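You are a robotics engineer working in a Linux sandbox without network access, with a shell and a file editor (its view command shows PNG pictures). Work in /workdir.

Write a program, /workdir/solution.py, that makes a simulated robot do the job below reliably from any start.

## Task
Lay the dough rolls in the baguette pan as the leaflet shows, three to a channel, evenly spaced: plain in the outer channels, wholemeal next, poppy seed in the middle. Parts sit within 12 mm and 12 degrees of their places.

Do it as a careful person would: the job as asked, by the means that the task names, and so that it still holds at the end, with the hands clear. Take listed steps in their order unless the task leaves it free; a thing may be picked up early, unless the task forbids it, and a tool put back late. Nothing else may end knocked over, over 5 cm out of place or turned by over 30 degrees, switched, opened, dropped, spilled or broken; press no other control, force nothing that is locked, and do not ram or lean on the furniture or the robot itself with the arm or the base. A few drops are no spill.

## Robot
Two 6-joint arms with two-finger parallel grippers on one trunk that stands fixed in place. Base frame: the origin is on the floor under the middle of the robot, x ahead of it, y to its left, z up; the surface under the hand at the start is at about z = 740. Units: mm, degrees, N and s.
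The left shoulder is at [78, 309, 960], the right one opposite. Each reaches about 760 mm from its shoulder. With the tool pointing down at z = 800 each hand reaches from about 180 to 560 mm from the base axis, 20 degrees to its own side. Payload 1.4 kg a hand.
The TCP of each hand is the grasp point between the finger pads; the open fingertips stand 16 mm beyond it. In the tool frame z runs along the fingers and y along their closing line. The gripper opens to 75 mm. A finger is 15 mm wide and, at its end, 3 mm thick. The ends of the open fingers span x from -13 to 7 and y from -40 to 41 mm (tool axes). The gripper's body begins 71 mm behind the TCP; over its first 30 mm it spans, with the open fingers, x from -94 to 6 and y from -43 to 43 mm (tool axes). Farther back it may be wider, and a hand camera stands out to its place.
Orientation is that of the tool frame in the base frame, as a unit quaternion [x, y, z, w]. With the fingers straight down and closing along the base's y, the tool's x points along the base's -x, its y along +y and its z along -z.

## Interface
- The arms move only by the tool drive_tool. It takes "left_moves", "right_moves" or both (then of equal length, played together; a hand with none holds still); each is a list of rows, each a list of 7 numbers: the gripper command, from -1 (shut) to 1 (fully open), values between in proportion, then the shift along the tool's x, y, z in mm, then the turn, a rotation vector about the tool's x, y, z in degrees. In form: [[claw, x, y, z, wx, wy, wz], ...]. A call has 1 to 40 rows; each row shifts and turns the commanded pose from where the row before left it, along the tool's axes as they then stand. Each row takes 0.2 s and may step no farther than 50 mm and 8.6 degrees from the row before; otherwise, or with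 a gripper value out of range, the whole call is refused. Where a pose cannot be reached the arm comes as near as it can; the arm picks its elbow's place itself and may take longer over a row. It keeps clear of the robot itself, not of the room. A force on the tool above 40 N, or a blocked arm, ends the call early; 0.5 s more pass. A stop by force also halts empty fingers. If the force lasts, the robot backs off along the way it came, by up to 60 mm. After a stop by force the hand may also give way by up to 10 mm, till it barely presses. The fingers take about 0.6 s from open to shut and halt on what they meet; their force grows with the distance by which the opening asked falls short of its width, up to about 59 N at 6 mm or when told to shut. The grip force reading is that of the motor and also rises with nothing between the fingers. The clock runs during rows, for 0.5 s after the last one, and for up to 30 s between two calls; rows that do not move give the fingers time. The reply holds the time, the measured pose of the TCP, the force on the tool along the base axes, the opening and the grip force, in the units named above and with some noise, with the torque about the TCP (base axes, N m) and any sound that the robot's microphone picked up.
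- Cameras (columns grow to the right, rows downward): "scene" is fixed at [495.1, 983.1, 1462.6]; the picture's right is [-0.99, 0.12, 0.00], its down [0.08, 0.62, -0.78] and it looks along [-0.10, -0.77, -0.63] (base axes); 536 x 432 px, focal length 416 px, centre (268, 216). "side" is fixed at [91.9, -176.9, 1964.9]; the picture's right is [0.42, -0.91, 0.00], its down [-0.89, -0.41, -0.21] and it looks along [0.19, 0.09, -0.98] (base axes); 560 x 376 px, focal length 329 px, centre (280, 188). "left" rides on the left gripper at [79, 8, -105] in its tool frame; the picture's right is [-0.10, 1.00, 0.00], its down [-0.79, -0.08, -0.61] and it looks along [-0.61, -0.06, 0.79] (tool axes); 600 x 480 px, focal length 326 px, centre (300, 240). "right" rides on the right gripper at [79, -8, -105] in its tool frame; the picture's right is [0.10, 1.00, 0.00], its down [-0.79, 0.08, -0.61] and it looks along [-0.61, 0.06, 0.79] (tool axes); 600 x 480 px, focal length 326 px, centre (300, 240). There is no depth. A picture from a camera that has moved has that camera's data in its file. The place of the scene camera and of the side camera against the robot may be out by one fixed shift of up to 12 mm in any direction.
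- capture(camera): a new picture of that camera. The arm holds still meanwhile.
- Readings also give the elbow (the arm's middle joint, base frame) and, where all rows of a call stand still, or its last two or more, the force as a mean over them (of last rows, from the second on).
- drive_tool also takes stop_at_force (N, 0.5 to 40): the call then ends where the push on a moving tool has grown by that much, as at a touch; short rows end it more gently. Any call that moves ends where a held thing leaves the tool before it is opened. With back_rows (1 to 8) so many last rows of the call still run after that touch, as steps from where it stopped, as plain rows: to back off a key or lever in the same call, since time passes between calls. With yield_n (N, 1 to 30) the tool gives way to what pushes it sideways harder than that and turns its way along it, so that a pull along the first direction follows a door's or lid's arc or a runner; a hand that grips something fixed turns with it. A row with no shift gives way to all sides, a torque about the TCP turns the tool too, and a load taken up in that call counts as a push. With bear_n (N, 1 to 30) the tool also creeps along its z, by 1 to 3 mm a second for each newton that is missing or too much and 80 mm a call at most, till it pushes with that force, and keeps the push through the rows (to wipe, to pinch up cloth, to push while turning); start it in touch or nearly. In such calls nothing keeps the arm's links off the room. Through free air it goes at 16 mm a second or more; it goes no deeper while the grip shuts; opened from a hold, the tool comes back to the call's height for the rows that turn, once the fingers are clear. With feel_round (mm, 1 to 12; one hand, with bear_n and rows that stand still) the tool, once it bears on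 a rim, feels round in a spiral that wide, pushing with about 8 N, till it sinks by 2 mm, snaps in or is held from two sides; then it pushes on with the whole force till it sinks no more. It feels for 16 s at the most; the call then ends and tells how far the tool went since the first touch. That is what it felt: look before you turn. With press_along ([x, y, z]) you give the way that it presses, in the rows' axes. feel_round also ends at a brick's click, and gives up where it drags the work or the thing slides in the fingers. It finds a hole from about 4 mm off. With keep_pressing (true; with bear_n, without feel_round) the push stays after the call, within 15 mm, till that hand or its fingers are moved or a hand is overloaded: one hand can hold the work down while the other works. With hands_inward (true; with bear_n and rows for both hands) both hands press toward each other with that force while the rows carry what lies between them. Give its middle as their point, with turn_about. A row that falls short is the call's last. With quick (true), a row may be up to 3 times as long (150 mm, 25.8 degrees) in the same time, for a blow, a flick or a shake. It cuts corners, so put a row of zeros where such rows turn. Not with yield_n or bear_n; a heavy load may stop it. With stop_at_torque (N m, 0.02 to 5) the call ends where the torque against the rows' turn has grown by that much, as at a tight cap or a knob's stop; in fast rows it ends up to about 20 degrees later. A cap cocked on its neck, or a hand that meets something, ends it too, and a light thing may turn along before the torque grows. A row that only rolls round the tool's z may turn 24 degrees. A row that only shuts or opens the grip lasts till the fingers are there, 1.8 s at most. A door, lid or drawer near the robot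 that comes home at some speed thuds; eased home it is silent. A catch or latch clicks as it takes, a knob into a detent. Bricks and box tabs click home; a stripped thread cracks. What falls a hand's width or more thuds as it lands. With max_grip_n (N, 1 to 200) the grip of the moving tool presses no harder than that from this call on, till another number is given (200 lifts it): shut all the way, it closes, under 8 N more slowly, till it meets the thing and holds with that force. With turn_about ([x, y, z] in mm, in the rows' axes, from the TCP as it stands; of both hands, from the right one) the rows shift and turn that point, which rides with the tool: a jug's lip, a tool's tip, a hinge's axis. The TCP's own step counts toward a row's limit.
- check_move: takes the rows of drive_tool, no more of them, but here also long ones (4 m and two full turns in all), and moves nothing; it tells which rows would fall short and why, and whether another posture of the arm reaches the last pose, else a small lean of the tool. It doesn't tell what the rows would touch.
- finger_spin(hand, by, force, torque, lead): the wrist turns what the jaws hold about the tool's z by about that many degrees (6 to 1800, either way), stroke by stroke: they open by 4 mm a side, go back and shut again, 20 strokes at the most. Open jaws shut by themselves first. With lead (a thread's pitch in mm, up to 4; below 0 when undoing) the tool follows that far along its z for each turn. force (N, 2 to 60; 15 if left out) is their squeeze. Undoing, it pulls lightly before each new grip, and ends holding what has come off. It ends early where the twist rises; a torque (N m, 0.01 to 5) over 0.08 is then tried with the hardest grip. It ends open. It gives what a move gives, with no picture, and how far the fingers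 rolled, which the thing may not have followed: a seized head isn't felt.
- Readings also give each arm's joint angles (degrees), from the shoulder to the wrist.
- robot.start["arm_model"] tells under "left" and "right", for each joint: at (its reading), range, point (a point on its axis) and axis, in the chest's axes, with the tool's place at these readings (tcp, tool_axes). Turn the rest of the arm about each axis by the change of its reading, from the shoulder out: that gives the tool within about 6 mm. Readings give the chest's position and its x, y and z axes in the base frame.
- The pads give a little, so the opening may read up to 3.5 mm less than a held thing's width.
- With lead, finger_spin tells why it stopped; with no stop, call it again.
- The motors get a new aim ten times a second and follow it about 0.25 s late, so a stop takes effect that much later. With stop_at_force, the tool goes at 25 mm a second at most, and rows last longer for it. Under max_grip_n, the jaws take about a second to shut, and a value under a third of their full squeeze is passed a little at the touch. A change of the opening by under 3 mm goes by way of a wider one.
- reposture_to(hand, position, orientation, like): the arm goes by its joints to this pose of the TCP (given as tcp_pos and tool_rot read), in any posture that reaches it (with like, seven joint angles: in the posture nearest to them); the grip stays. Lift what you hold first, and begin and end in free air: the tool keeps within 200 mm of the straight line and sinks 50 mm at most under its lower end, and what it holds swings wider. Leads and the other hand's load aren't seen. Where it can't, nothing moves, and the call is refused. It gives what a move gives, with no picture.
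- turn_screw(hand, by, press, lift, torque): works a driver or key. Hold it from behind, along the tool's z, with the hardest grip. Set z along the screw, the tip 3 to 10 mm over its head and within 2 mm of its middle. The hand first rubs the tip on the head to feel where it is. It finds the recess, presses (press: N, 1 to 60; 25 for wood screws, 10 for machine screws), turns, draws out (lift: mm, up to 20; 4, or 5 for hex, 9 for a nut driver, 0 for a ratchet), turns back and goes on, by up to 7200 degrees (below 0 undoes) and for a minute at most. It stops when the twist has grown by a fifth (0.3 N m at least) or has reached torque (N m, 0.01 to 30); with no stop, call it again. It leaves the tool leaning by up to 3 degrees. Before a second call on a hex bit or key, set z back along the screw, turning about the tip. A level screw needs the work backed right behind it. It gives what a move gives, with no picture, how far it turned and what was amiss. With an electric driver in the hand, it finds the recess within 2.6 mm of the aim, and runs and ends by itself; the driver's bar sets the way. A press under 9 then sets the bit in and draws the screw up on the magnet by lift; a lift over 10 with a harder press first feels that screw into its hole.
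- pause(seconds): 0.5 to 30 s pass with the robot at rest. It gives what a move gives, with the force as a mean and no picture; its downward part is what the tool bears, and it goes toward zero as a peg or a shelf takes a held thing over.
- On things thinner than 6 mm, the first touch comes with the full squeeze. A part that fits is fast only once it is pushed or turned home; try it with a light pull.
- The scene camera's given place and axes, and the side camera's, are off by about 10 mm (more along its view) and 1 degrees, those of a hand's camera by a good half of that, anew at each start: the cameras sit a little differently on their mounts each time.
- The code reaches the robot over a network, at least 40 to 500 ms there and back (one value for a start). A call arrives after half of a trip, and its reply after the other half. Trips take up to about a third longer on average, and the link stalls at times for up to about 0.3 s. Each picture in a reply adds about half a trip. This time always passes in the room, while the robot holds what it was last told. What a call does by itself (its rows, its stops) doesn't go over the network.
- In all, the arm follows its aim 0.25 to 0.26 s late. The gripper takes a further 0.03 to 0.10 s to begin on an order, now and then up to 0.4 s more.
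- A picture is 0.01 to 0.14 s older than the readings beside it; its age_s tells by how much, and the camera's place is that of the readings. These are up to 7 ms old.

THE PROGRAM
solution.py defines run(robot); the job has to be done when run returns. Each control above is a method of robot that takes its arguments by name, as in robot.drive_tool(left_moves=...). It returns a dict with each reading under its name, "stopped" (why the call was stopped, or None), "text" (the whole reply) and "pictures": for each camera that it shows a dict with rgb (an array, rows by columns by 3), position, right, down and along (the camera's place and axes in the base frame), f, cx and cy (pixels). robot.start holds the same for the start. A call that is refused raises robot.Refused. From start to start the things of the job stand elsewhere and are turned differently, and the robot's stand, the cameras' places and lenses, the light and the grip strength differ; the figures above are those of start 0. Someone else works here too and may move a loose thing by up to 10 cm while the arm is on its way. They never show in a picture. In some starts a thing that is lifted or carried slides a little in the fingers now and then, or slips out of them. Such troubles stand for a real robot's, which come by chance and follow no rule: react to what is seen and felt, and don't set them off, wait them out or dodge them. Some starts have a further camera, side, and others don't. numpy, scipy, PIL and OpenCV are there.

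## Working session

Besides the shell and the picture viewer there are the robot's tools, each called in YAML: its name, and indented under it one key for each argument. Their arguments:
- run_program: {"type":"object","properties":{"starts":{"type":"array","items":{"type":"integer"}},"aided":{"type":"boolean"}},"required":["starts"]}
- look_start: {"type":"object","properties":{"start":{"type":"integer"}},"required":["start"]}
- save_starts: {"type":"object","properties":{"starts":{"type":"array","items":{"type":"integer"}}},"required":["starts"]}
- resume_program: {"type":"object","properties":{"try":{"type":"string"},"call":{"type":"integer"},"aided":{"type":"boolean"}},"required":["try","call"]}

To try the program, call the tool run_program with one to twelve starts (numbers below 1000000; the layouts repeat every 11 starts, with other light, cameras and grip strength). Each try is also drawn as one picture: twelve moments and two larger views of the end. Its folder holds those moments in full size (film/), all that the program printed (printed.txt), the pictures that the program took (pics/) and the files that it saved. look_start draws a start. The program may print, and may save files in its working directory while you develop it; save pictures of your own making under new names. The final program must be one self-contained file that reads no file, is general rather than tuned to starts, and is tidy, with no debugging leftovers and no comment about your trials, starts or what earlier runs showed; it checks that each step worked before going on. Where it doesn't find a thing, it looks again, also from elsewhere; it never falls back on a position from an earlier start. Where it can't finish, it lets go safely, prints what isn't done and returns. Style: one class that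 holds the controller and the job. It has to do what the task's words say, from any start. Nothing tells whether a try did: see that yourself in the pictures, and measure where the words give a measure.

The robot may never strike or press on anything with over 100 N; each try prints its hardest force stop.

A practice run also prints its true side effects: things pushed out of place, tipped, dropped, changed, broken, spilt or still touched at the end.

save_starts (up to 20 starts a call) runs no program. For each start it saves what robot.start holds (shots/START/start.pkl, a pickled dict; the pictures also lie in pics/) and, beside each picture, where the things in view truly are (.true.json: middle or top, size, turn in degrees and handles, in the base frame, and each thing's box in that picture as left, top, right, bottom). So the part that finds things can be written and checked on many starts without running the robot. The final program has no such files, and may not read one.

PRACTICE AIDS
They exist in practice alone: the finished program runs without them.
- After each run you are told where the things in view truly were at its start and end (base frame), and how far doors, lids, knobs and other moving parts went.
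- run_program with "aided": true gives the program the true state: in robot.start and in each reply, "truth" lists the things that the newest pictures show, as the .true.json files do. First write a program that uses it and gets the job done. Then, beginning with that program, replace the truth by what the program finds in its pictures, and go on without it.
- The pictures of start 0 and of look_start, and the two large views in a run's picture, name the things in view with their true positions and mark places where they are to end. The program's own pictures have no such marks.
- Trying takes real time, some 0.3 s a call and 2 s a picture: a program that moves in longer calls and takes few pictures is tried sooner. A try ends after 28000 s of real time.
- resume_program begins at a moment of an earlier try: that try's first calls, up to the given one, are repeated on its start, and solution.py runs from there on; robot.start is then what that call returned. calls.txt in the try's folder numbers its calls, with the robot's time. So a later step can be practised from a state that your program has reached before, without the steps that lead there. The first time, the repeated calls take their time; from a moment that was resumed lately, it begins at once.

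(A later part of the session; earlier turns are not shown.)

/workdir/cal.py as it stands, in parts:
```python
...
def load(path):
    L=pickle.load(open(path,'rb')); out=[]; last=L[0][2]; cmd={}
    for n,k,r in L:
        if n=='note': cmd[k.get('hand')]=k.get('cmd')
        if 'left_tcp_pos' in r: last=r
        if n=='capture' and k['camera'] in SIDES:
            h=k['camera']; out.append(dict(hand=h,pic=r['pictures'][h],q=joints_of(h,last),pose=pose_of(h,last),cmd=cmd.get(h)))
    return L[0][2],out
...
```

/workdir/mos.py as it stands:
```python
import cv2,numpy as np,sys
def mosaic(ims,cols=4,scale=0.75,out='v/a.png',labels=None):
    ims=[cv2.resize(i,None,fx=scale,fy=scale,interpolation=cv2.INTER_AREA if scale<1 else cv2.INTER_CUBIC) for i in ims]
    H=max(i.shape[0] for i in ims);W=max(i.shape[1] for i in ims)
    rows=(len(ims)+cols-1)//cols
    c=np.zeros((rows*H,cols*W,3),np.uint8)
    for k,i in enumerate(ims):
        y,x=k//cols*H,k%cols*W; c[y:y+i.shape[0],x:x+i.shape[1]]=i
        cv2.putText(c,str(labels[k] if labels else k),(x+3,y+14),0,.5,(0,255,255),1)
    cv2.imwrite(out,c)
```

```bash
cd /workdir/src; cat c1.py c2.py
```

```text
def spreads(mm, degrees):
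    return np.r_[np.broadcast_to(mm, 3), np.broadcast_to(degrees, 3) * DEG]


def joint_loads(joints):
    """The pull of gravity on each joint, about 1 with the arm stretched out level."""
    _, shoulder, elbow, wrist, yaw, roll = np.moveaxis(joints, -1, 0)
    hand = np.sin(shoulder + elbow + wrist) * np.cos(yaw)
    fore = 0.7 * np.sin(shoulder + elbow - 0.24) + 0.3 * hand
    return np.stack([0 * yaw, 0.5 * np.sin(shoulder) + 0.5 * fore, fore, hand, np.sin(yaw), 0 * roll], -1)


def joint_errors(joints, errors):
    offset, flex, drift, _ = np.moveaxis(errors, -2, 0)
    return offset + flex * joint_loads(joints) + drift


# An arm's errors: its joints' offsets, their flex under load, what changes with posture, and the camera's mount.
ARM_SPREADS = [np.array([1.2, 1.5, 1.5, 2, 2, 2.5]) * DEG, np.array([0.01, 1.2, 0.7, 0.8, 0.5, 0.01]) * DEG,
               np.array([0.25, 0.25, 0.3, 0.4, 0.4, 0.5]) * DEG, spreads(5.0, 0.5)]
MOST_TRIES, MOST_STEPS = 9, 110
EDGE_NOISE = {"pan": 2.0, "board": 2.5, "fingers": 4.0, "poppy": 1.8, "plain": 1.2, "wholemeal": 1.2}


class Baker:
    """Both arms' controller, and the job of filling the pan."""

    def __init__(self, robot):
        self.robot = robot
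        self.reply = robot.start
        self.rng = np.random.default_rng(0)
        self.mean, self.cov, self.free_blocks = np.zeros((0, 6)), np.zeros((0, 0)), []
        self.pan, self.boards, self.rolls = None, [], []
        self.unseen, self.last_view = np.ones(len(SPOTS)), None
        self.arms = {}
        for hand in SIDES:
            joints = read_joints(hand, robot.start)
            self.arms[hand] = SimpleNamespace(
                aim=joints, gap=75.0, held=None, seen_at=joints,
                mount=np.linalg.inv(read_pose(hand, robot.start)) @ view_of(robot.start["pictures"][hand]).eye,
                blocks=[self.new_block(np.zeros(6), spread) for spread in ARM_SPREADS])
            self.arms[hand].open_view = self.view_from(hand, robot.start["pictures"][hand])

    # ---- What is known: one joint Gaussian over the arms' errors and the poses of all things, six numbers a block.

    def new_block(self, values, spread):
        if not self.free_blocks:
            self.free_blocks.append(len(self.mean))
            self.mean, self.cov = np.pad(self.mean, ((0, 1), (0, 0))), np.pad(self.cov, (0, 6))
        block = self.free_blocks.pop()
        self.set_block(block, values, spread)
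        return block

    def set_block(self, block, values, spread):
        index = np.arange(6) + 6 * block
        self.mean[block] = values
        self.cov[index], self.cov[:, index] = 0, 0
        self.cov[index, index] = np.asarray(spread) ** 2

    def new_thing(self, kind, values, spread, **more):
        return SimpleNamespace(kind=kind, pieces=pieces_of(kind), block=self.new_block(values, spread), **more)

    def forget(self, thing):
        self.rolls = without(self.rolls, [thing])
        self.free_blocks.append(thing.block)

    def spread_of(self, thing):
        return np.sqrt(np.diag(self.cov)).reshape(-1, 6)[thing.block]

    def pose_of(self, thing):
        return pose_from(self.mean[thing.block])

    def level_pose(self, roll):
        return pose_from(self.mean[roll.block] * [1, 1, 1, 1, 1, 0])

    def constrain(self, thing, entries, values, spread, base=None):
        """Takes in that some entries of a thing's pose, less those of a base thing, have these values."""
        rows = np.eye(len(self.cov))[6 * thing.block + np.array(entries)]
        if base:
            rows -= np.eye(len(self.cov))[6 * base.block + np.array(entries)]
        gain = self.cov @ rows.T @ np.linalg.inv(rows @ self.cov @ rows.T + np.diag(np.square(spread)))
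        self.mean = self.mean + (gain @ (values - rows @ self.mean.ravel())).reshape(-1, 6)
        self.cov = self.cov - gain @ rows @ self.cov

    def tool(self, hand, joints=None):
        """Where the tool truly is, now or at other readings of the joints."""
        joints = read_joints(hand, self.reply) if joints is None else joints
        return forward(hand, joints + joint_errors(joints, self.mean[self.arms[hand].blocks]))

    def joints_for(self, hand, pose):
        """What the joints have to read for the tool to be truly at a pose."""
        joints, errors = inverse(hand, pose), self.mean[self.arms[hand].blocks]
        return joints - joint_errors(joints - joint_errors(joints, errors), errors)

    def drift(self, hand, joints):
        """Forgets the part of the joints' errors that changes from posture to posture."""
        arm = self.arms[hand]
        moved = np.abs(joints - arm.seen_at)
        keep = np.exp(-moved / (20 * DEG) - moved.max() / (90 * DEG) - 0.03)
        index = np.arange(6) + 6 * arm.blocks[2]
        self.mean[arm.blocks[2]] *= keep
        self.cov[index] *= keep[:, None]
        self.cov[:, index] *= keep
        self.cov[index, index] += ARM_SPREADS[2] ** 2 * (1 - keep ** 2)
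        arm.seen_at = joints

    def heights(self, rolls=()):
        """The height map of the table with the pan, the leaflet behind it, the boards and these rolls."""
        heights, pan = np.full(MAP_SHAPE, TABLE, np.float32), self.pose_of(self.pan)
        stamp(heights, pan, PAN_HALF, lambda x, y: pan_height(x))
        stamp(heights, pan @ shift(LEAFLET_FOOT + 150), (150, LEAFLET_HALF),
              lambda x, y: np.minimum((x + 150) * LEAFLET_SLOPE, LEAFLET_TOP))
        for board in self.boards:
            stamp(heights, self.pose_of(board), BOARD_HALF, lambda x, y: BOARD_TOP)
        for roll in rolls:
            stamp(heights, self.level_pose(roll), (ROLL_HALF, ROLL_WIDE), roll_top)
        return heights

    # ---- Measuring outlines in a hand camera's picture.

    def view_from(self, hand, picture):
        arm, view = self.arms[hand], view_of(picture)
        view.hand, view.joints, view.gap = hand, read_joints(hand, self.reply), self.reply[hand + "_finger_gap"]
        view.blocks, view.measured = list(arm.blocks), []
        view.fingers = SimpleNamespace(kind="fingers", pieces=finger_pieces(view.gap), block=0)
        view.hand_mask = np.zeros(view.rgb.shape[:2], np.uint8)
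        cover(view, np.linalg.inv(arm.mount), [gripper_body(view.gap), *view.fingers.pieces], view.hand_mask)
        grey = np.median(view.rgb[view.hand_mask > 0], axis=0) + 15
        view.rgb *= np.clip(grey.mean() / grey, 0.88, 1.12)
        view.hand_mask = cv2.dilate(view.hand_mask, np.ones((15, 15)))
        view.free = cv2.distanceTransform(np.pad(1 - view.hand_mask, 1), cv2.DIST_L2, 3)[1:-1, 1:-1]
        self.last_view = view
        return view

    def things(self):
        return [thing for thing in (self.pan, *self.boards, *self.rolls) if thing]

    def lying(self, but=None):
        return without(self.rolls, [but] + [arm.held for arm in self.arms.values()])

    def sight(self, view, wanted):
        """For the things wanted, the visible stretches of their outlines and how they move with the estimate."""
        arm = self.arms[view.hand]
        nudges = np.r_[np.zeros((1, 24)), np.eye(24) * 1e-4].reshape(-1, 4, 6)
        errors = self.mean[view.blocks] + nudges
        from_tool = np.linalg.inv(arm.mount @ pose_from(errors[:, 3]))
        from_room = from_tool @ np.linalg.inv(forward(view.hand, view.joints + joint_errors(view.joints, errors)))
        view.eye = np.linalg.inv(from_room[0])
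        hidden = np.zeros(view.rgb.shape[:2], np.uint8)
        cover(view, from_tool[0], [gripper_body(view.gap)], hidden)
        layers = {"fingers": 0, "platform": 2e3, "pan": 3e3, "board": 4e3}
        platform = SimpleNamespace(kind="platform", block=0)

        def distance(thing):
            return layers.get(thing.kind, 1 if thing is arm.held else
                              np.linalg.norm(self.mean[thing.block, :3] - view.eye[:3, 3]))

        things = sorted([view.fingers, platform, *without(self.things(), wanted), *without(wanted, [view.fingers])],
                        key=distance)
        sights, last = [], max(map(distance, wanted))
        for thing in things:
            if distance(thing) > last or thing.kind in KINDS and distance(thing) > 650:
                continue
            if thing is platform:
                cover(view, from_room[0], [grid(PLATFORM[:, X], span(PLATFORM[1, Y]), PLATFORM[:, Z])], hidden)
                continue
            columns, poses = np.add.outer(6 * np.array(view.blocks), np.arange(6)).ravel(), from_tool
            if thing is not view.fingers:
                own = pose_from(self.mean[thing.block] + nudges[:7, 0])
                frames = from_tool if thing is arm.held else from_room
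                poses = np.r_[frames @ own[0], frames[0] @ own[1:]]
                columns = np.r_[columns, 6 * thing.block + np.arange(6)]
            if without([thing], wanted):
                cover(view, poses[0], thing.pieces, hidden)
                continue
            points, pixels, normals = outline(view, poses[0], thing.pieces, hidden, 2.0 + (thing.kind in layers))
            seen = carry(poses, points)
            near = np.linalg.norm(seen[0], axis=1) < (700 if thing.kind in layers else 560)
            if near.sum() < 4:
                continue
            across = (project(view, seen[:, near]) * normals[near, 2]).sum(-1)
            effects = np.zeros((near.sum(), self.mean.size))
            effects[:, columns] = (across[1:] - across[0]).T / 1e-4
            sights.append(SimpleNamespace(thing=thing, points=points[near], pixels=pixels[near], normals=normals[near],
                                          effects=effects, range=np.linalg.norm(poses[0, :3, 3])))
        return sights

    def align(self, view, things, searches=()):
        """Updates the estimate by the outlines of things, after a wide search for each group in `searches`."""
        prior, root = self.mean.copy(), np.linalg.cholesky(self.cov)
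        error, known = np.zeros(len(root)), np.eye(len(root))
        for group in searches:
            sights = self.sight(view, group) if group else []
            if not sights:
                continue
            doubt = np.linalg.inv(np.linalg.cholesky(known)).T
            effects = np.concatenate([s.effects for s in sights]) @ root
            reach = int(np.clip(3.5 * np.sqrt(((effects @ doubt) ** 2).sum(1).mean()), 6, 70))
            scores = np.concatenate([edge_scores(view, s.thing.kind, s.pixels, s.normals, reach) for s in sights])
            error += doubt @ likeliest_shift(scores, effects @ doubt, self.rng)
            known += effects.T @ effects / len(effects) / 2.0 ** 2
            self.mean = prior + (root @ error).reshape(-1, 6)
        for spread in (4.0, 2.5, 2.0, 1.5) if searches else (2.5, 2.0, 1.5):
            sights = self.sight(view, things) if things else []
            if not sights:
                self.mean = prior
                return []
            for s in sights:
                scores = edge_scores(view, s.thing.kind, s.pixels, s.normals, int(2 * spread) + 4)
                s.misses, s.strengths = nearest_edges(scores, spread)
            effects = np.concatenate([s.effects for s in sights]) @ root
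            misses = np.concatenate([s.misses for s in sights])
            trust = np.concatenate([np.clip(s.strengths - 0.3, 0, 1) / EDGE_NOISE[s.thing.kind] ** 2 for s in sights])
            aims, left = misses + effects @ error, misses
            for _ in range(3):
                weights = trust / (1 + (left / (spread / 2)) ** 2) ** 2
                known = np.eye(len(root)) + effects.T @ (effects * weights[:, None])
                error = np.linalg.solve(known, effects.T @ (weights * aims))
                left = aims - effects @ error
            self.mean = prior + (root @ error).reshape(-1, 6)
        self.cov = root @ np.linalg.solve(known, root.T)
        self.cov = (self.cov + self.cov.T) / 2
        for s, part in zip(sights, np.split(left, np.cumsum([len(s.misses) for s in sights]))):
            s.misses = part
            s.found = (np.abs(part) < max(1.5, 300 / s.range)) & (s.strengths > 0.45)
        return sights

    def measure(self, view):
        """Aligns all that a view has not been used for yet, and drops the rolls that are not where they were."""
        things = without([view.fingers, *self.things()], view.measured)
        alone = [thing for thing in things if thing is view.fingers or thing is self.arms[view.hand].held]
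        searches = [] if view.measured else [[thing] for thing in alone] + [without(things, alone)]
        sights = self.align(view, things, searches)
        view.measured += things
        for s in sights:
            if s.thing.kind in KINDS and s.thing is not self.arms[view.hand].held and missed(s):
                self.forget(s.thing)
        return sights

    def discover(self, view):
        """Adds the rolls that a view shows and that are not known yet."""
        guesses = roll_guesses(view)[:5000]
        for roll in self.lying():
            guesses = guesses[roll_gap(guesses, self.pose_of(roll)) > -20]
        for _ in range(12):
            if not len(guesses):
                break
            guess, kind = guesses[0], kind_seen(view, guesses[0])
            guesses = guesses[np.abs(guesses - guess)[:, :2].dot([60, 0, 0, 1]).max(1) > 9]
            if kind is None:
                continue
            roll = self.new_thing(kind, values_of(guess), spreads([50, 50, 6], [20, 5, 0.01]), tries=0, looks=0, belief=None)
            state = self.mean.copy(), self.cov.copy()
            self.shift_onto_edges([view], roll, spreads([5, 5, 2], [4, 2, 0]), 18)
            sights = self.align(view, [roll])
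            good = bool(sights and whole_outline(sights[0]) and kind_seen(view, self.pose_of(roll)) == kind and all(
                    roll_gap(self.pose_of(roll), self.pose_of(other)) > -20 for other in self.lying()))
            self.dbg(view, self.mean[roll.block], kind, sights, good)
            if good:
                self.rolls.append(roll)
                view.measured.append(roll)
                guesses = guesses[roll_gap(guesses, self.pose_of(roll)) > -20]
            else:
                self.mean, self.cov = state
                self.forget(roll)

    def judge_tilts(self, view):
        """Lets new rolls rest on what is under them, and weighs how each roll in a view is turned about its axis."""
        for roll in self.lying():
            if roll.belief is None:
                x, y, _, yaw, _, _ = self.mean[roll.block]
                z, pitch, even = resting(self.heights(self.lying(but=roll)), x, y, yaw)
                on_board = even and abs(z - TABLE - BOARD_TOP - ROLL_FLAT) < 1
                roll.belief = tilt_prior(0, 2 * DEG, 0.1 if on_board else 0.7)
                self.constrain(roll, [Z, 4], [z + (not on_board), pitch], [0.6, 0.6 * DEG] if on_board else [3, 4 * DEG])
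        for s in self.sight(view, self.lying()) if self.lying() else []:
            if len(s.points) >= 15 and s.range < 450:
                s.thing.belief = s.thing.belief + tilt_evidence(view, s, self.mean[s.thing.block, 3:])
                self.mean[s.thing.block, 5] = TILTS[s.thing.belief.argmax()]

    def shift_onto_edges(self, views, thing, spread, reach):
        """Moves one thing, by about this spread, to where its outline best fits all these views."""
        sights = [(view, s) for view in views for s in self.sight(view, [thing])]
        if sights:
            scores = np.concatenate([edge_scores(view, thing.kind, s.pixels, s.normals, reach) for view, s in sights])
            effects = np.concatenate([s.effects[:, 6 * thing.block:][:, :6] for _, s in sights])
            self.mean[thing.block] += spread * likeliest_shift(scores, effects * spread, self.rng)

    def find_outline(self, views, kind, start):
        """Finds the pan or a board near a pose."""
        thing = self.new_thing(kind, values_of(start), spreads([50, 50, 0.1], [10, 0.01, 0.01]))
        for scale, reach in ((1.0, 70), (0.25, 18), (0.08, 6)):
            self.shift_onto_edges(views, thing, spreads([25, 25, 0], [3, 0, 0]) * scale, reach)
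        return thing

    def map_table(self, views):
        """Builds the picture of the table anew from views of both hands; False if they do not show the pan."""
        place = find_pan(views)
        if place is None:
            return False
        for thing in self.things():
            self.forget(thing)
        self.pan, self.boards, pans = None, [], []
        for view in views:
            view.blocks[2] = self.new_block(np.zeros(6), ARM_SPREADS[2])
        for hand, side in SIDES.items():
            own, self.pan = [view for view in views if view.hand == hand], None
            for view in own:
                self.measure(view)
                self.discover(view)
            self.pan = self.find_outline(own, "pan", place)
            beside = shift(*np.array(BOARD_BESIDE_PAN) * [1, side])
            self.boards.append(self.find_outline(own, "board", self.pose_of(self.pan) @ beside))
            for view in own:
                self.measure(view)
            pans.append(self.pan)
        self.constrain(self.pan, [X, Y, 3], np.zeros(3), [0.3, 0.3, 0.03 * DEG], pans[0])
        self.forget(pans[0])
        for view in views:
            self.judge_tilts(view)
            self.free_blocks.append(view.blocks[2])
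        return True

    def dbg(self, *a):
        pass
```

```bash
cd /workdir/src; cat c3.py c4.py c5.py
```

```text
    # ---- Moving.

    def send(self, hand, rows):
        """Plays rows; False, with the aim set back to where the arm is, if they were cut short."""
        for first in range(0, len(rows), 40):
            self.reply = self.robot.drive_tool(**{hand + "_moves": rows[first:first + 40]}, max_grip_n=GRIP_FORCE)
            if self.reply["stopped"] or "out of reach" in self.reply["text"]:
                self.arms[hand].aim = read_joints(hand, self.reply)
                return False
        return True

    def drive(self, hand, goals, stride=45.0, rest=2):
        """Moves through these readings of the joints, aiming each joint ahead by what its friction holds it back."""
        arm, now = self.arms[hand], read_joints(hand, self.reply)
        path, lead = [arm.aim], arm.aim - now
        for goal in goals:
            way, play = goal - now, JOINT_PLAY + LOADED_PLAY * np.abs(joint_loads(goal))
            goes_on = (lead * np.sign(way) > 0.6 * play) & (np.abs(lead) < 1.5 * play) & (np.abs(way).max() < 15 * DEG)
            stays = (np.abs(way) < 0.06 * DEG) & (np.abs(lead) < 1.5 * play)
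            lead = np.where(goes_on | stays, lead, play * np.sign(way) * (0.8 + 0.2 * ramp(np.abs(way), 0, DEG)))
            path.append(np.clip(goal + lead, JOINT_LOW, JOINT_HIGH))
            now = goal
        claw, arm.aim = arm.gap / 37.5 - 1, path[-1]
        return self.send(hand, rows_along(hand, path, claw, stride) + [[claw, 0, 0, 0, 0, 0, 0]] * rest)

    def set_gap(self, hand, gap):
        self.arms[hand].gap = gap
        self.send(hand, [[gap / 37.5 - 1, 0, 0, 0, 0, 0, 0]] * 2)
        return self.reply[hand + "_finger_gap"]

    def line(self, hand, pose, stride=20.0):
        """Moves the tool straight to a pose."""
        start = self.tool(hand)
        count = int(np.linalg.norm(pose[:3, 3] - start[:3, 3]) / 20) + 1
        goals = self.joints_for(hand, np.array([blend(start, pose, (i + 1) / count) for i in range(count)]))
        return joint_margin(goals).min() > 0 and self.drive(hand, goals, stride)

    def miss(self, hand, pose):
        return np.linalg.norm(self.tool(hand)[:3, 3] - pose[:3, 3])

    def ease_to(self, hand, pose):
        """Comes down to a pose along the fingers, making up for the arm's lag; whether it got there."""
        if not (self.line(hand, pose @ shift(z=-9), 14) and self.line(hand, pose, 8)):
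            return False
        for _ in range(2):
            if 1.2 < self.miss(hand, pose) < 6:
                self.line(hand, pose, 8)
        return self.miss(hand, pose) < 5

    def back_off(self, hand):
        """Draws the hand back along its fingers, or straight up where that is out of reach."""
        tool = self.tool(hand)
        for pose in (tool @ shift(z=-HOVER), shift(z=HOVER) @ tool, tool @ shift(z=-HOVER / 2)):
            if joint_margin(self.joints_for(hand, pose)) > 0:
                return self.line(hand, pose)
        return False

    def obstacles(self, but=None):
        return cv2.dilate(self.heights(self.lying(but)), np.ones((3, 3)))

    def room(self, hand, joints, points, heights):
        """The room that the hand has at these readings, both truly and as the robot's own guard sees it."""
        guarded = off_platform(carry(forward(hand, joints), points[points[:, 3] >= 0, :3])).min(-1) - 4
        return np.minimum(room_above(heights, self.tool(hand, joints), points), guarded)

    def hand_points(self, hand):
        arm = self.arms[hand]
        points = gripper_points(max(arm.gap, self.reply[hand + "_finger_gap"]))
        if arm.held:
            skin = carry(self.pose_of(arm.held), roll_skin(span(78, 9))[:, ::8].reshape(-1, 3))
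            points = np.r_[points, np.c_[skin, np.full(len(skin), -0.1)]]
        return points

    def travel(self, hand, goal):
        """Goes to a posture by the lowest way that is clear of everything, with the other arm parked."""
        for other in without(SIDES, [hand]):
            self.park(other)
        return self.swing_to(hand, goal)

    def park(self, hand):
        goal = PARK * [SIDES[hand], 1, 1, 1, 1, 1]
        if np.abs(read_joints(hand, self.reply) - goal).max() > 8 * DEG:
            self.swing_to(hand, goal)

    def swing_to(self, hand, goal):
        now, stride = read_joints(hand, self.reply), 35 if self.arms[hand].held else 48
        if joint_margin(goal) < 0:
            return False
        if self.pan is None:
            return self.drive(hand, [goal], stride)
        heights = cv2.dilate(self.heights(self.lying()), np.ones((9, 9)))
        points, best = self.hand_points(hand), (-np.inf, None)
        wanted = min(18, self.room(hand, np.array([now, goal]), points, heights).min() - 1)
        middle = inverse(hand, station(hand, 10, 330, 1010, 8, 0))
        ways = [[]] + [[end + share * (middle - end) * [0, 1, 1, 1, 1, 0] for end in (now, goal)]
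                       for share in (0.2, 0.4, 0.7, 1.0)]
        for way in ways + [[middle], [ways[-1][0], middle, ways[-1][1]]]:
            path = [now, *way, goal]
            joints = np.concatenate([np.linspace(a, b, 14) for a, b in zip(path, path[1:])])
            room = self.room(hand, joints, points, heights).min()
            best = max(best, (room, path[1:]), key=lambda option: option[0])
            if room >= wanted:
                break
        return self.drive(hand, best[1], stride, rest=3)

    # ---- Looking.

    def snap(self, hand):
        return self.view_from(hand, self.robot.capture(camera=hand)["pictures"][hand])

    def survey(self):
        """Looks over the table with both hands and maps it; once more, from farther round, if that fails."""
        for turn in (0, -18, 18):
            views = []
            for hand in SIDES:
                for swing, *rest, gap in STATIONS:
                    self.arms[hand].gap = gap
                    self.travel(hand, inverse(hand, station(hand, swing + turn, *rest)))
                    views.append(self.snap(hand))
            if self.map_table(views):
                self.unseen = np.where(np.abs(SPOTS[:, Y]) > PAN_HALF[Y] - 40, 1.0, 0.2)
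                for view in views:
                    self.tick_off(view)
                return True
        return False

    def look(self, hand, search=False):
        """Takes a picture and brings everything in line with it; rolls that have moved are looked for anew."""
        view, before = self.snap(hand), [(roll, self.pose_of(roll)) for roll in self.lying()]
        self.drift(hand, view.joints)
        view.sights = self.measure(view)
        gone = [(roll, pose) for roll, pose in before if without([roll], self.rolls)]
        for _, pose in gone:
            self.expect_near(pose[:3, 3])
        if gone or search:
            self.discover(view)
            self.tick_off(view)
        for new in (roll for roll in self.rolls if roll.belief is None):
            for old, pose in gone:
                step = np.linalg.inv(pose) @ self.pose_of(new)
                if new.kind == old.kind and np.linalg.norm(step[:3, 3]) < 25:
                    new.tries, new.looks = old.tries, old.looks
        self.judge_tilts(view)
        return view

    def spots(self):
        return carry(self.pose_of(self.pan), SPOTS)

    def expect_near(self, point):
        self.unseen = np.maximum(self.unseen, 0.1) + 5 * np.exp(
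            -0.5 * (np.linalg.norm((self.spots() - point)[:, :2], axis=1) / 90) ** 2)

    def tick_off(self, view):
        self.unseen *= 1 - 0.8 * well_seen(view, view.eye, self.spots(), 70)

    def look_from_best(self, merit_of, hands=SIDES, search=False):
        """Looks from the posture whose camera pose has the highest merit; False if none has any."""
        heights, options = cv2.dilate(self.heights(self.lying()), np.ones((15, 15))), []
        for hand in hands:
            arm, now = self.arms[hand], read_joints(hand, self.reply)
            joints = postures(self.rng)
            merits = merit_of(arm.open_view, self.tool(hand, joints) @ arm.mount)
            merits = merits / (1 + 0.1 * np.abs(joints - now).max(1))
            order = np.argsort(-merits)[:300]
            order = order[self.room(hand, joints[order], gripper_points(75), heights) > 22]
            options += [(merits[i], hand, joints[i]) for i in order[:1] if merits[i] > 0]
        if options:
            _, hand, joints = max(options, key=lambda option: option[0])
            self.arms[hand].gap = 75.0
            self.travel(hand, joints)
            self.look(hand, search)
        return bool(options)

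    def seek_rolls(self, views):
        """Looks where it has looked least, till all rolls are known."""
        for _ in range(views):
            if all(sum(roll.kind == kind for roll in self.rolls) >= len(PLACES_ALONG) * RECIPE.count(kind)
                   for kind in KINDS):
                return
            likely = np.argsort(-self.unseen * self.rng.uniform(0.5, 1, len(SPOTS)))[:250]
            self.look_from_best(lambda view, eyes: well_seen(view, eyes, self.spots()[likely], 70) @ self.unseen[likely],
                                search=True)

    def study_tilt(self, roll):
        """Looks at a roll from the side from which the tilts it may have differ most."""
        pose, weights = self.level_pose(roll), chances(roll.belief)
        widths = breadth(TILTS[:, None] - TILTS)
        telling = np.sqrt((widths - (widths @ weights)[:, None]) ** 2 @ weights)

        def merit_of(view, eyes):
            x, y, z = carry(np.linalg.inv(pose), eyes[:, :3, 3]).T
            whole = well_seen(view, eyes, carry(pose, grid(span(72, 5), [0], [0])), 22).all(-1)
            distance = np.maximum(np.sqrt(x ** 2 + y ** 2 + z ** 2), 170)
            return whole * np.interp(np.arctan2(-y, z), TILTS, telling) * np.hypot(y, z) / distance ** 2

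        roll.looks += 1
        self.look_from_best(merit_of, [self.nearer_hand(pose)])

    def nearer_hand(self, pose):
        return "left" if pose[Y, 3] > 0 else "right"

    # ---- Planning.

    def places(self):
        """The kind and the pose of each place in the pan."""
        pan = self.pose_of(self.pan)
        return [SimpleNamespace(number=number, kind=RECIPE[channel], along=along, name=f"channel {channel + 1} at {along:.0f} mm",
                                pose=pan @ shift((2 - channel) * CHANNEL, along, PAN_FLOOR + ROLL_FLAT) @ spin(Z, np.pi / 2))
                for number, (along, channel) in enumerate(product(PLACES_ALONG, range(len(RECIPE))))]

    def sits_in(self, roll, place):
        along, across, up, yaw, pitch, _ = values_of(np.linalg.inv(place.pose) @ self.level_pose(roll))
        slack = 1.0 if roll.tries < 3 else 1.35
        return (roll.kind == place.kind and np.linalg.norm([along, across, up]) < 8 * slack
                and np.hypot(wrapped(yaw, np.pi), pitch) < 8 * slack * DEG
                and chance_near(roll.belief, 0, 12.5 * DEG) > 0.25)

    def still_to_do(self):
        """The rolls that are not in a place, and the places without their roll."""
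        rolls, places = self.lying(), []
        for place in self.places():
            there = [roll for roll in rolls if self.sits_in(roll, place)][:1]
            rolls = without(rolls, there)
            places += [] if there else [place]
        return rolls, places

    def grips_on(self, hand, roll, heights):
        """The ways to take hold of a roll that the arm can reach: tool poses in the roll's level frame, with costs."""
        along, pitch, lean, flip = grid([0, -12, 12, -24, 24, -36, 36, -46, 46, -56, 56], span(48, 13) * DEG,
                                        span(56, 29) * DEG, [0, np.pi]).T
        level, gaps = self.level_pose(roll), 2 * ROLL_WIDE * girth(along)
        poses = shift(along) @ spin(X, lean) @ pointing_down(flip, 0, pitch) @ shift(z=DEPTH - FINGERTIP)
        tips = gripper_points(0)[:24]
        tips = tips[:, :3] + np.sign(np.arange(24) // 2 % 2 - 0.5)[:, None] * -gaps[:, None, None] / 2 * [0, 1, 0]
        tips = carry(level @ poses, tips)
        lack = np.maximum(height_at(heights, tips) + 0.5 - tips[..., Z], 0).max(1)
        shallower = lack / np.maximum(-(level @ poses)[:, Z, Z], 0.1)
        poses = poses @ shift(z=-shallower)
        joints = self.joints_for(hand, level @ poses)
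        costs = (slant_cost(level @ poses) + strain_cost(joints) + (along / 24) ** 2 + (shallower / 2.5) ** 2
                 + self.rng.uniform(0, 1.5 * roll.tries + 0.01, len(along)))
        keep = np.isfinite(costs) & (shallower < DEPTH + 1)
        return SimpleNamespace(poses=poses[keep], costs=costs[keep], gaps=gaps[keep], depths=DEPTH - shallower[keep])

    def way_in(self, hand, poses, gap, heights):
        """The room that the hand has, at least, as it comes down along its fingers to each pose."""
        joints = self.joints_for(hand, poses[:, None] @ shift(z=[0, -12, -30, -HOVER]))
        reachable = joint_margin(joints).min(1) > DEG
        return np.where(reachable, self.room(hand, np.nan_to_num(joints), gripper_points(gap), heights).min(1), -np.inf)

    def best_release(self, hand, holds, gap, targets, costs, heights):
        """The cheapest way to let go of a roll, held in one of these ways, at one of these targets."""
        hold, target = np.nonzero(np.isfinite(costs))
        poses = targets[target] @ holds[hold] 
        costs = costs[hold, target] + slant_cost(poses)
        order = np.argsort(costs)[:6000]
        costs[order] += strain_cost(self.joints_for(hand, poses[order]))
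        order = order[np.argsort(costs[order])]
        best, tips = None, gripper_points(gap + OPENING)[:24]
        for chunk in np.array_split(order, np.arange(50, 900, 50))[:-1]:
            chunk = chunk[costs[chunk] < (best.cost if best else np.inf)]
            if not len(chunk):
                break
            drops = np.maximum(1.5 - room_above(heights, poses[chunk], tips), 2.5)
            room = self.way_in(hand, shift(z=drops) @ poses[chunk], gap + OPENING, heights)
            totals = np.where((room > -0.5) & (drops < 14), costs[chunk] + (drops / 5) ** 2, np.inf)
            i = totals.argmin()
            if totals[i] < (best.cost if best else np.inf):
                best = SimpleNamespace(cost=totals[i], hold=hold[chunk[i]], target=target[chunk[i]],
                                       pose=shift(z=drops[i]) @ poses[chunk[i]])
        return best

    def targets_for(self, hand, roll, place, holds):
        """Poses for a roll in a place, or on this hand's board if there is none, and their costs for each hold."""
        if place:
            flip, tilt = grid([0, np.pi], np.array([0, 4, -4, 8, -8]) * DEG).T
            targets = place.pose @ spin(Z, flip) @ spin(X, tilt)
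            facing = -(targets @ holds[:, None])[..., Y, X] * (np.sign(place.along) or SIDES[hand])
            return targets, (tilt / DEG / 3) ** 2 + 0.7 * (facing < 0)
        board = self.pose_of(self.boards[list(SIDES).index(hand)])
        x, yaw = grid(span(BOARD_HALF[X] - 90, 7), np.arange(8) * np.pi / 4).T
        spots = board @ shift(x, 0, BOARD_TOP + ROLL_HIGH - 1.5) @ spin(Z, yaw)
        free = np.min([roll_gap(spots, self.pose_of(other)) for other in self.lying(but=roll)] + [x * 0 + 70], axis=0)
        costs = np.where(free > 20, ((70 - free) / 15) ** 2 + ((spots[:, X, 3] - 400) / 70) ** 2 + np.sin(yaw) ** 2, np.inf)
        best, tilts = np.argsort(costs)[:14], TILTS[::2]
        targets = (spots[best, None] @ spin(X, tilts)).reshape(-1, 4, 4)
        costs = costs[best, None] + righting_cost(roll.belief, tilts - TILTS[roll.belief.argmax()])
        return targets, np.tile(costs.ravel(), (len(holds), 1))

    def plan(self, hand, roll, place):
        """The cheapest way for a hand to take a roll to a place, or to the board if there is none."""
        heights, level, tilt = self.obstacles(but=roll), self.level_pose(roll), self.mean[roll.block, 5]
        grips = self.grips_on(hand, roll, heights)
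        holds = spin(X, -tilt) @ grips.poses
        if place:
            firm = (grips.depths > 3) & (np.abs(grips.poses[:, X, 3]) < 45)
            outlook = np.where(firm & (np.abs(holds[:, Z, Y]) < 0.62), slant_cost(holds), np.inf)
        else:
            turns = span(96, 25) * DEG
            outlook = (slant_cost(spin(X, turns)[:, None] @ grips.poses) + righting_cost(roll.belief, turns)[:, None]).min(0)
        order, best = np.argsort(grips.costs + outlook)[:1500], None
        for chunk in np.array_split(order, np.arange(40, len(order), 40)):
            chunk = chunk[grips.costs[chunk] + outlook[chunk] < (best.cost - 1 if best else np.inf)]
            if not len(chunk):
                break
            for spare, extra in ((19, 0), (11, 2)):
                gap, poses = np.median(grips.gaps[chunk]) + spare, grips.poses[chunk]
                # A leaning hand comes with its lower finger close to the roll, so that it stays off the ground.
                lean = (level @ poses)[:, Z, Y]
                offsets = np.sign(lean) * ramp(np.abs(lean), 0.25, 0.5) * ((gap - grips.gaps[chunk]) / 2 - 3)
                clear = self.way_in(hand, level @ poses @ shift(y=offsets, z=-4 * np.abs(lean)), gap, heights) > -0.5
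                if not clear.any():
                    continue
                targets, costs = self.targets_for(hand, roll, place, holds[chunk[clear]])
                release = self.best_release(hand, holds[chunk[clear]], 34, targets,
                                            costs + grips.costs[chunk[clear], None] + extra, heights)
                if release and (not best or release.cost < best.cost):
                    best = SimpleNamespace(hand=hand, roll=roll, place=place, cost=release.cost, gap=gap,
                                           grip=poses[clear][release.hold], offset=offsets[clear][release.hold],
                                           depth=grips.depths[chunk[clear]][release.hold])
                if clear.all():
                    break
        return best

    def pairings(self, rolls, places):
        """Which roll goes to which place, so that the ways are short and each hand stays on its own side."""
        costs = np.full((len(rolls), len(places)), 1e6)
        for i, roll in enumerate(rolls):
            start = self.pose_of(roll)
            shoulder = SHOULDER * [1, SIDES[self.nearer_hand(start)], 1]
            for j, place in enumerate(places):
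                stretch = max(np.linalg.norm((place.pose[:3, 3] - shoulder)[:2]) - 500, 0)
                if roll.kind == place.kind:
                    costs[i, j] = (np.linalg.norm((place.pose - start)[:2, 3] * [0.5, 1]) / 100) ** 2 + (stretch / 40) ** 2
        return [(rolls[i], places[j]) for i, j in zip(*linear_sum_assignment(costs)) if costs[i, j] < 1e6]

    def tilt_known(self, roll):
        return chance_near(roll.belief, TILTS[roll.belief.argmax()], 9 * DEG) > 0.93

    def next_step(self, last_hand):
        """The next thing to do for the rolls that are known: a plan, a roll to study, or None."""
        rolls, places = self.still_to_do()
        pairs = self.pairings([roll for roll in rolls if roll.tries < MOST_TRIES], places)
        pairs.sort(key=lambda pair: (self.nearer_hand(self.pose_of(pair[0])) != last_hand, pair[1].along == 0,
                                     self.mean[pair[0].block, X]))
        plans = []
        for roll, place in pairs:
            hand = self.nearer_hand(self.pose_of(roll))
            free = all(roll_gap(place.pose, self.pose_of(other)) > 0 for other in self.lying(but=roll))
            if free and self.tilt_known(roll) and abs(self.mean[roll.block, 5]) < 20 * DEG:
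                plans += filter(None, [self.plan(hand, roll, place)])
                if plans and plans[-1].cost < 6:
                    break
        best = min(plans, key=lambda plan: plan.cost, default=None)
        if best and best.cost < 22:
            return best
        for roll, _ in pairs:
            if not self.tilt_known(roll) and roll.looks < 3:
                return SimpleNamespace(roll=roll, hand=None)
        for roll, _ in sorted(pairs, key=lambda pair: pair[0].tries):
            plan = self.plan(self.nearer_hand(self.pose_of(roll)), roll, None)
            if plan and not (best and roll.tries):
                return plan
        return best
```

```bash
cd /workdir/src; cat c6.py; cd ..; cat off.py; cat t_e.py
```

```text
    # ---- Handling rolls.

    def holds(self, hand):
        return 16 < self.reply[hand + "_finger_gap"] < 42

    def pick(self, plan):
        """Takes hold of a roll and lifts it; False, with the hand open and clear, if that did not work."""
        hand, roll, arm = plan.hand, plan.roll, self.arms[plan.hand]
        arm.gap = plan.gap

        def beside(back):
            return self.level_pose(roll) @ plan.grip @ shift(y=plan.offset, z=-back)

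        if not self.travel(hand, self.joints_for(hand, beside(HOVER))):
            return self.withdraw(hand)
        self.look(hand)
        if without([roll], self.rolls):
            return False
        arrived = self.line(hand, beside(32))
        self.look(hand)
        if without([roll], self.rolls) or not arrived or not self.ease_to(hand, beside(0)):
            return self.withdraw(hand)
        arm.gap = 0.0
        if abs(plan.offset) > 1:
            self.line(hand, shift(z=-1.5) @ self.level_pose(roll) @ plan.grip, 3)
        self.set_gap(hand, 0.0)
        if not self.holds(hand):
            self.set_gap(hand, plan.gap)
            return self.withdraw(hand, roll)
        x, _, z, yaw, pitch, tilt = values_of(np.linalg.inv(self.tool(hand)) @ self.pose_of(roll))
        self.set_block(roll.block, [x, 0, z, np.round(yaw / np.pi) * np.pi, pitch, tilt],
                       spreads([2, 0.5, 2], [2, 4, 0.01]))
        arm.held = roll
        self.back_off(hand)
        return self.check_hold(hand)

    def withdraw(self, hand, touched=None):
        self.back_off(hand)
        if touched:
            self.loosen(touched, spreads([3, 3, 1], [3, 1, 0]))
        self.look(hand)
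        return False

    def loosen(self, thing, spread):
        index = np.arange(6) + 6 * thing.block
        self.cov[index, index] += spread ** 2

    def check_hold(self, hand):
        """Measures how the roll lies in the fingers; False if it has slipped out."""
        arm = self.arms[hand]
        roll = arm.held
        if self.holds(hand):
            self.loosen(roll, spreads([5, 0.2, 2], [0.5, 6, 0]))
            self.look(hand)
            return True
        arm.held = None
        self.forget(roll)
        self.expect_near(self.tool(hand)[:3, 3])
        self.set_gap(hand, 75.0)
        self.look(hand, search=True)
        return False

    def release_plan(self, hand, place):
        roll = self.arms[hand].held
        holds = np.linalg.inv(self.pose_of(roll))[None]
        for goal in (place, None) if place else (None,):
            targets, costs = self.targets_for(hand, roll, goal and self.places()[goal.number], holds)
            release = self.best_release(hand, holds, self.reply[hand + "_finger_gap"], targets, costs, self.obstacles())
            if release:
                release.place = goal
                return release
        return None

    def put(self, hand, place):
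        """Lays the held roll in its place, or on the board if there is none or it is out of reach."""
        arm = self.arms[hand]
        roll, release = arm.held, self.release_plan(hand, place)
        for _ in range(5):
            if release is None:
                break
            if self.miss(hand, release.pose @ shift(z=-40)) > 45:
                self.travel(hand, self.joints_for(hand, release.pose @ shift(z=-HOVER)))
            arrived = self.holds(hand) and self.line(hand, release.pose @ shift(z=-40))
            if not self.check_hold(hand):
                return
            last, release = release, self.release_plan(hand, release.place)
            if arrived and release and np.abs(step_between(last.pose, release.pose)).max() < 12:
                self.ease_to(hand, release.pose)
                break
            self.back_off(hand)
        if not self.holds(hand):
            self.back_off(hand)
            self.check_hold(hand)
            return
        values = values_of(self.tool(hand) @ self.pose_of(roll))
        self.set_gap(hand, self.reply[hand + "_finger_gap"] + OPENING)
        arm.held, roll.looks = None, 0
        roll.belief = settled(roll.belief, values[5] - TILTS[roll.belief.argmax()])
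        z, pitch, _ = resting(self.heights(self.lying(but=roll)), *values[[X, Y, 3]])
        self.set_block(roll.block, [*values[:2], z, values[3], pitch, TILTS[roll.belief.argmax()]],
                       spreads([3, 3, 1], [3, 1.5, 0.01]))
        self.back_off(hand)
        self.look(hand)

    # ---- The job.

    def inspect(self):
        """Looks at every place in the pan once more."""
        points = np.array([place.pose[:3, 3] for place in self.places()])
        left = np.ones(len(points))
        for _ in range(7):
            if left.max() < 0.5:
                break
            self.look_from_best(lambda view, eyes: well_seen(view, eyes, points, 65) @ left)
            left *= ~well_seen(self.last_view, self.last_view.eye, points, 55)

    def fill_pan(self):
        hand, inspected, searches = "left", False, 0
        self.seek_rolls(6)
        for _ in range(MOST_STEPS):
            step = self.next_step(hand)
            if step and step.hand:
                hand, inspected = step.hand, False
                step.roll.tries += 1
                if self.pick(step):
                    self.put(hand, step.place)
                self.seek_rolls(2 * (self.unseen.max() > 2))
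            elif step:
                self.study_tilt(step.roll)
            elif self.still_to_do()[1] and searches < 8:
                searches += 1
                self.seek_rolls(4)
            elif not inspected:
                self.inspect()
                inspected = True
            else:
                break

    def run(self):
        try:
            if self.survey():
                self.fill_pan()
        finally:
            for hand in SIDES:
                self.park(hand)
        places = self.still_to_do()[1] if self.pan else None
        if places is None:
            print("Not done: the pan was not found.")
        elif places:
            print("Not done: no roll lies right in", ", ".join(place.name for place in places))
        else:
            print("All rolls lie in their places.")


def run(robot):
    Baker(robot).run()
import pickle,sys,time,glob,os
os.environ['OMP_NUM_THREADS']=os.environ['OPENBLAS_NUM_THREADS']='1'
exec(''.join(open(f'src/{f}.py').read() for f in open('src/order').read().split()))
from mos import mosaic
np.set_printoptions(precision=1,suppress=True,linewidth=190)
def shots(run):
    L=pickle.load(open(run+'/log.pkl','rb')); B=Baker(SimpleNamespace(start=L[0][2])); out=[]; note=None
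    for n,k,r in L:
        if 'left_tcp_pos' in r: B.reply=r
        if n=='note': note=k
        if n=='capture' and k['camera'] in SIDES:
            v=B.view_from(k['camera'],r['pictures'][k['camera']]); v.note=note; v.reply=B.reply; out.append(v)
    return B,out
def draw(v,sights,K=1):
    im=np.clip((v.rgb[...,::-1]/255)**.75*270,0,255).astype(np.uint8); im=cv2.resize(im,None,fx=K,fy=K).copy()
    for s in sights:
        for p,ok in zip(s.pixels[:,2],s.found): cv2.circle(im,tuple(np.round((p+.5)*K-.5).astype(int).tolist()),1,(0,255,0) if ok else (0,0,255),-1)
    return im
def kind_of(t): return [k for k in KINDS if k in t['name']][0]
def axis_of(t):
    return np.array(t['centre'],float)-[0,0,1.7*np.cos(t['tilt']*DEG)]
def show(B,v,K=1):
    S=B.sight(v,[v.fingers,*B.things()])
    for s in S:
        m,st=nearest_edges(edge_scores(v,s.thing.kind,s.pixels,s.normals,7),1.5); s.found=(np.abs(m)<1.5)&(st>.45)
    return draw(v,S,K)
exec(open('off.py').read())
def report(B,T,full=False):
    pan=[t for t in T if 'pan' in t['name']][0]; off=B.mean[B.pan.block,:2]-pan['centre'][:2]
    TR=[t for t in T if 'roll' in t['name']]; used=set(); errs=[]; out=[]
    F=shift(*pan['centre'][:2],740)@np.linalg.inv(B.pose_of(B.pan))
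    for r in B.rolls:
        m=values_of(F@B.pose_of(r)); d=[np.linalg.norm(axis_of(t)-m[:3]) for t in TR]; i=int(np.argmin(d)); t=TR[i]
        p=np.exp(r.belief-r.belief.max()); p/=p.sum(); conf=p[np.abs(wrapped(TILTS-m[5]))<11*DEG].sum()
        e=m[:3]-axis_of(t)
        if d[i]>25 or kind_of(t)!=r.kind or i in used: out.append(f'FALSE {r.kind[:2]}{m[:3].round()}'); continue
        errs.append(e); used.add(i)
        if t['tilt']>20 or abs(m[5])>5*DEG: out.append(f"{r.kind[:2]} {t['tilt']}>{m[5]/DEG:.0f}({conf:.1f})")
    out+=[f"MISS {kind_of(t)[:2]}{t['centre'][:2]}" for i,t in enumerate(TR) if i not in used]
    print('pan',off,round(B.mean[B.pan.block,3]/DEG,1),'err',np.median(errs,0),np.abs(errs).max(0),*[(B.mean[b.block]-B.mean[B.pan.block])[:2].round() for b in B.boards],'; '.join(out))
if __name__=='__main__':
  stats=[]
  for a in sys.argv[1:]:
    B,V=shots(f'runs/014_start{a}'); T=B.robot.start['truth']
    k=[i for i,v in enumerate(V) if v.hand=='right'][0]; V=V[:9]+V[k:k+9]
    def dbg(view,values,kind,sights,good):
        if sights and kind:
            d=min(np.linalg.norm(axis_of(t)[:2]-values[:2]) for t in T if 'roll' in t['name']); s=sights[0]
            stats.append((d<22,good,KINDS.index(kind),s.found.mean(),np.median(np.abs(s.misses)),np.median(s.strengths),*view.dbg,len(s.found)))
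    B.dbg=dbg; t0=time.time(); B.map_table(V)
    print(a,round(time.time()-t0),end=' '); report(B,T)
  pickle.dump(stats,open(f'stats{sys.argv[1]}.pkl','wb'))
```

```bash
cd /workdir; cat > /tmp/a.py <<'E'
import pickle
L=pickle.load(open('runs/014_start0/log.pkl','rb'))
print(L[0][2].keys())
for t in L[0][2]['truth'][:5]: print(t)
for n,k,r in L[:8]: print(n, list(r.keys())[:30], len(r.get('truth',[])))
print([r['text'] for n,k,r in L if n=='drive_tool'][0][:900])
E
python3 /tmp/a.py; ls runs/014_start0 runs/014_start0/film; du -sh runs/014_start0; cat mos.py
```

```text
dict_keys(['stopped', 'text', 'time', 'left_tcp_pos', 'left_tool_rot', 'left_force', 'left_torque', 'left_finger_gap', 'left_gripper_force', 'left_joint angles', 'left_elbow', 'right_tcp_pos', 'right_tool_rot', 'right_force', 'right_torque', 'right_finger_gap', 'right_gripper_force', 'right_joint angles', 'right_elbow', 'chest position', 'chest axes', 'truth', 'pictures', 'arm_model'])
{'name': 'five channel baguette pan', 'centre': [380.0, -5.0, 757.0], 'size': [602.0, 410.0, 34.0], 'yaw': -90.0, 'tilt': 0, 'foot_top_z': [740.0, 774.0]}
{'name': 'plain dough roll', 'centre': [238.0, 413.0, 767.0], 'size': [160.0, 34.0, 30.0], 'yaw': -86.0, 'tilt': 1, 'foot_top_z': [752.0, 782.0]}
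{'name': 'poppy seed dough roll', 'centre': [296.0, 414.0, 767.0], 'size': [160.0, 34.0, 30.0], 'yaw': -88.0, 'tilt': 1, 'foot_top_z': [752.0, 782.0]}
{'name': 'wholemeal dough roll', 'centre': [354.0, 422.0, 767.0], 'size': [160.0, 34.0, 30.0], 'yaw': -86.0, 'tilt': 1, 'foot_top_z': [752.0, 782.0]}
{'name': 'plain dough roll', 'centre': [413.0, 427.0, 767.0], 'size': [160.0, 34.0, 30.0], 'yaw': -86.0, 'tilt': 1, 'foot_top_z': [752.0, 782.0]}
start ['stopped', 'text', 'time', 'left_tcp_pos', 'left_tool_rot', 'left_force', 'left_torque', 'left_finger_gap', 'left_gripper_force', 'left_joint angles', 'left_elbow', 'right_tcp_pos', 'right_tool_rot', 'right_force', 'right_torque', 'right_finger_gap', 'right_gripper_force', 'right_joint angles', 'right_elbow', 'chest position', 'chest axes', 'truth', 'pictures', 'arm_model'] 16
drive_tool ['stopped', 'text', 'time', 'left_tcp_pos', 'left_tool_rot', 'left_force', 'left_mean force', 'left_torque', 'left_finger_gap', 'left_gripper_force', 'left_joint angles', 'left_elbow', 'right_tcp_pos', 'right_tool_rot', 'right_force', 'right_mean force', 'right_torque', 'right_finger_gap', 'right_gripper_force', 'right_joint angles', 'right_elbow', "left joints allow a turn about the tool's z of", 'chest position', 'chest axes', 'truth', 'pictures'] 16
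note [] 0
drive_tool ['stopped', 'text', 'time', 'left_tcp_pos', 'left_tool_rot', 'left_force', 'left_mean force', 'left_torque', 'left_finger_gap', 'left_gripper_force', 'left_joint angles', 'left_elbow', 'right_tcp_pos', 'right_tool_rot', 'right_force', 'right_mean force', 'right_torque', 'right_finger_gap', 'right_gripper_force', 'right_joint angles', 'right_elbow', "right joints allow a turn about the tool's z of", 'chest position', 'chest axes', 'truth', 'pictures'] 16
note [] 0
drive_tool ['stopped', 'text', 'time', 'left_tcp_pos', 'left_tool_rot', 'left_force', 'left_mean force', 'left_torque', 'left_finger_gap', 'left_gripper_force', 'left_joint angles', 'left_elbow', 'right_tcp_pos', 'right_tool_rot', 'right_force', 'right_mean force', 'right_torque', 'right_finger_gap', 'right_gripper_force', 'right_joint angles', 'right_elbow', "left joints allow a turn about the tool's z of", 'chest position', 'chest axes', 'truth', 'pictures'] 16
note [] 0
capture ['stopped', 'text', 'taken', 'truth', 'pictures'] 16
time: 2.5
left_tcp_pos: [192.4, 489.2, 1056.9]
left_tool_rot: [-0.455, 0.881, 0.064, 0.112]
left_force: [0.2, -0.2, -2.7]
left_mean force: [0.39, -0.46, -2.42]
left_torque: [0.09, 0.01, -0.04]
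left_finger_gap: 75.0
left_gripper_force: 0.1
left_joint angles: [-54.6, -10.2, 0.0, 95.3, 80.1, 90.6, 0.0]
left_elbow: [43.8, 277.9, 1223.2]
right_tcp_pos: [330.4, -215.8, 963.2]
right_tool_rot: [-0.003, 1.0, 0.007, 0.001]
right_force: [0.3, -0.4, 0.3]
right_mean force: [-0.28, -0.27, 0.25]
right_torque: [-0.04, -0.01, -0.03]
right_finger_gap: 75.2
right_gripper_force: 0.0
right_joint angles: [14.7, 11.4, 0.0, 95.8, 72.4, 89.3, 14.3]
right_elbow: [130.1, -278.7, 1219.0]
left joints allow a turn about the tool's z of: [130.0, -120.0]
chest position: [-0.0, -0.0, 960.1]
chest axes: [[1.0, 0.0, 0.0], [0.0, 1.0, 0.0], [0.0, 0.0, 1.0]]
runs/014_start0:
calls.txt
film
film.png
log.pkl
pics
printed.txt
solution.py

runs/014_start0/film:
00_0s.png
01_14s.png
02_28s.png
03_35s.png
04_47s.png
05_59s.png
06_75s.png
07_89s.png
08_102s.png
09_108s.png
10_123s.png
11_129s.png
45M	runs/014_start0
import cv2,numpy as np,sys
def mosaic(ims,cols=4,scale=0.75,out='v/a.png',labels=None):
    ims=[cv2.resize(i,None,fx=scale,fy=scale,interpolation=cv2.INTER_AREA if scale<1 else cv2.INTER_CUBIC) for i in ims]
    H=max(i.shape[0] for i in ims);W=max(i.shape[1] for i in ims)
    rows=(len(ims)+cols-1)//cols
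    c=np.zeros((rows*H,cols*W,3),np.uint8)
    for k,i in enumerate(ims):
        y,x=k//cols*H,k%cols*W; c[y:y+i.shape[0],x:x+i.shape[1]]=i
        cv2.putText(c,str(labels[k] if labels else k),(x+3,y+14),0,.5,(0,255,255),1)
    cv2.imwrite(out,c)
```

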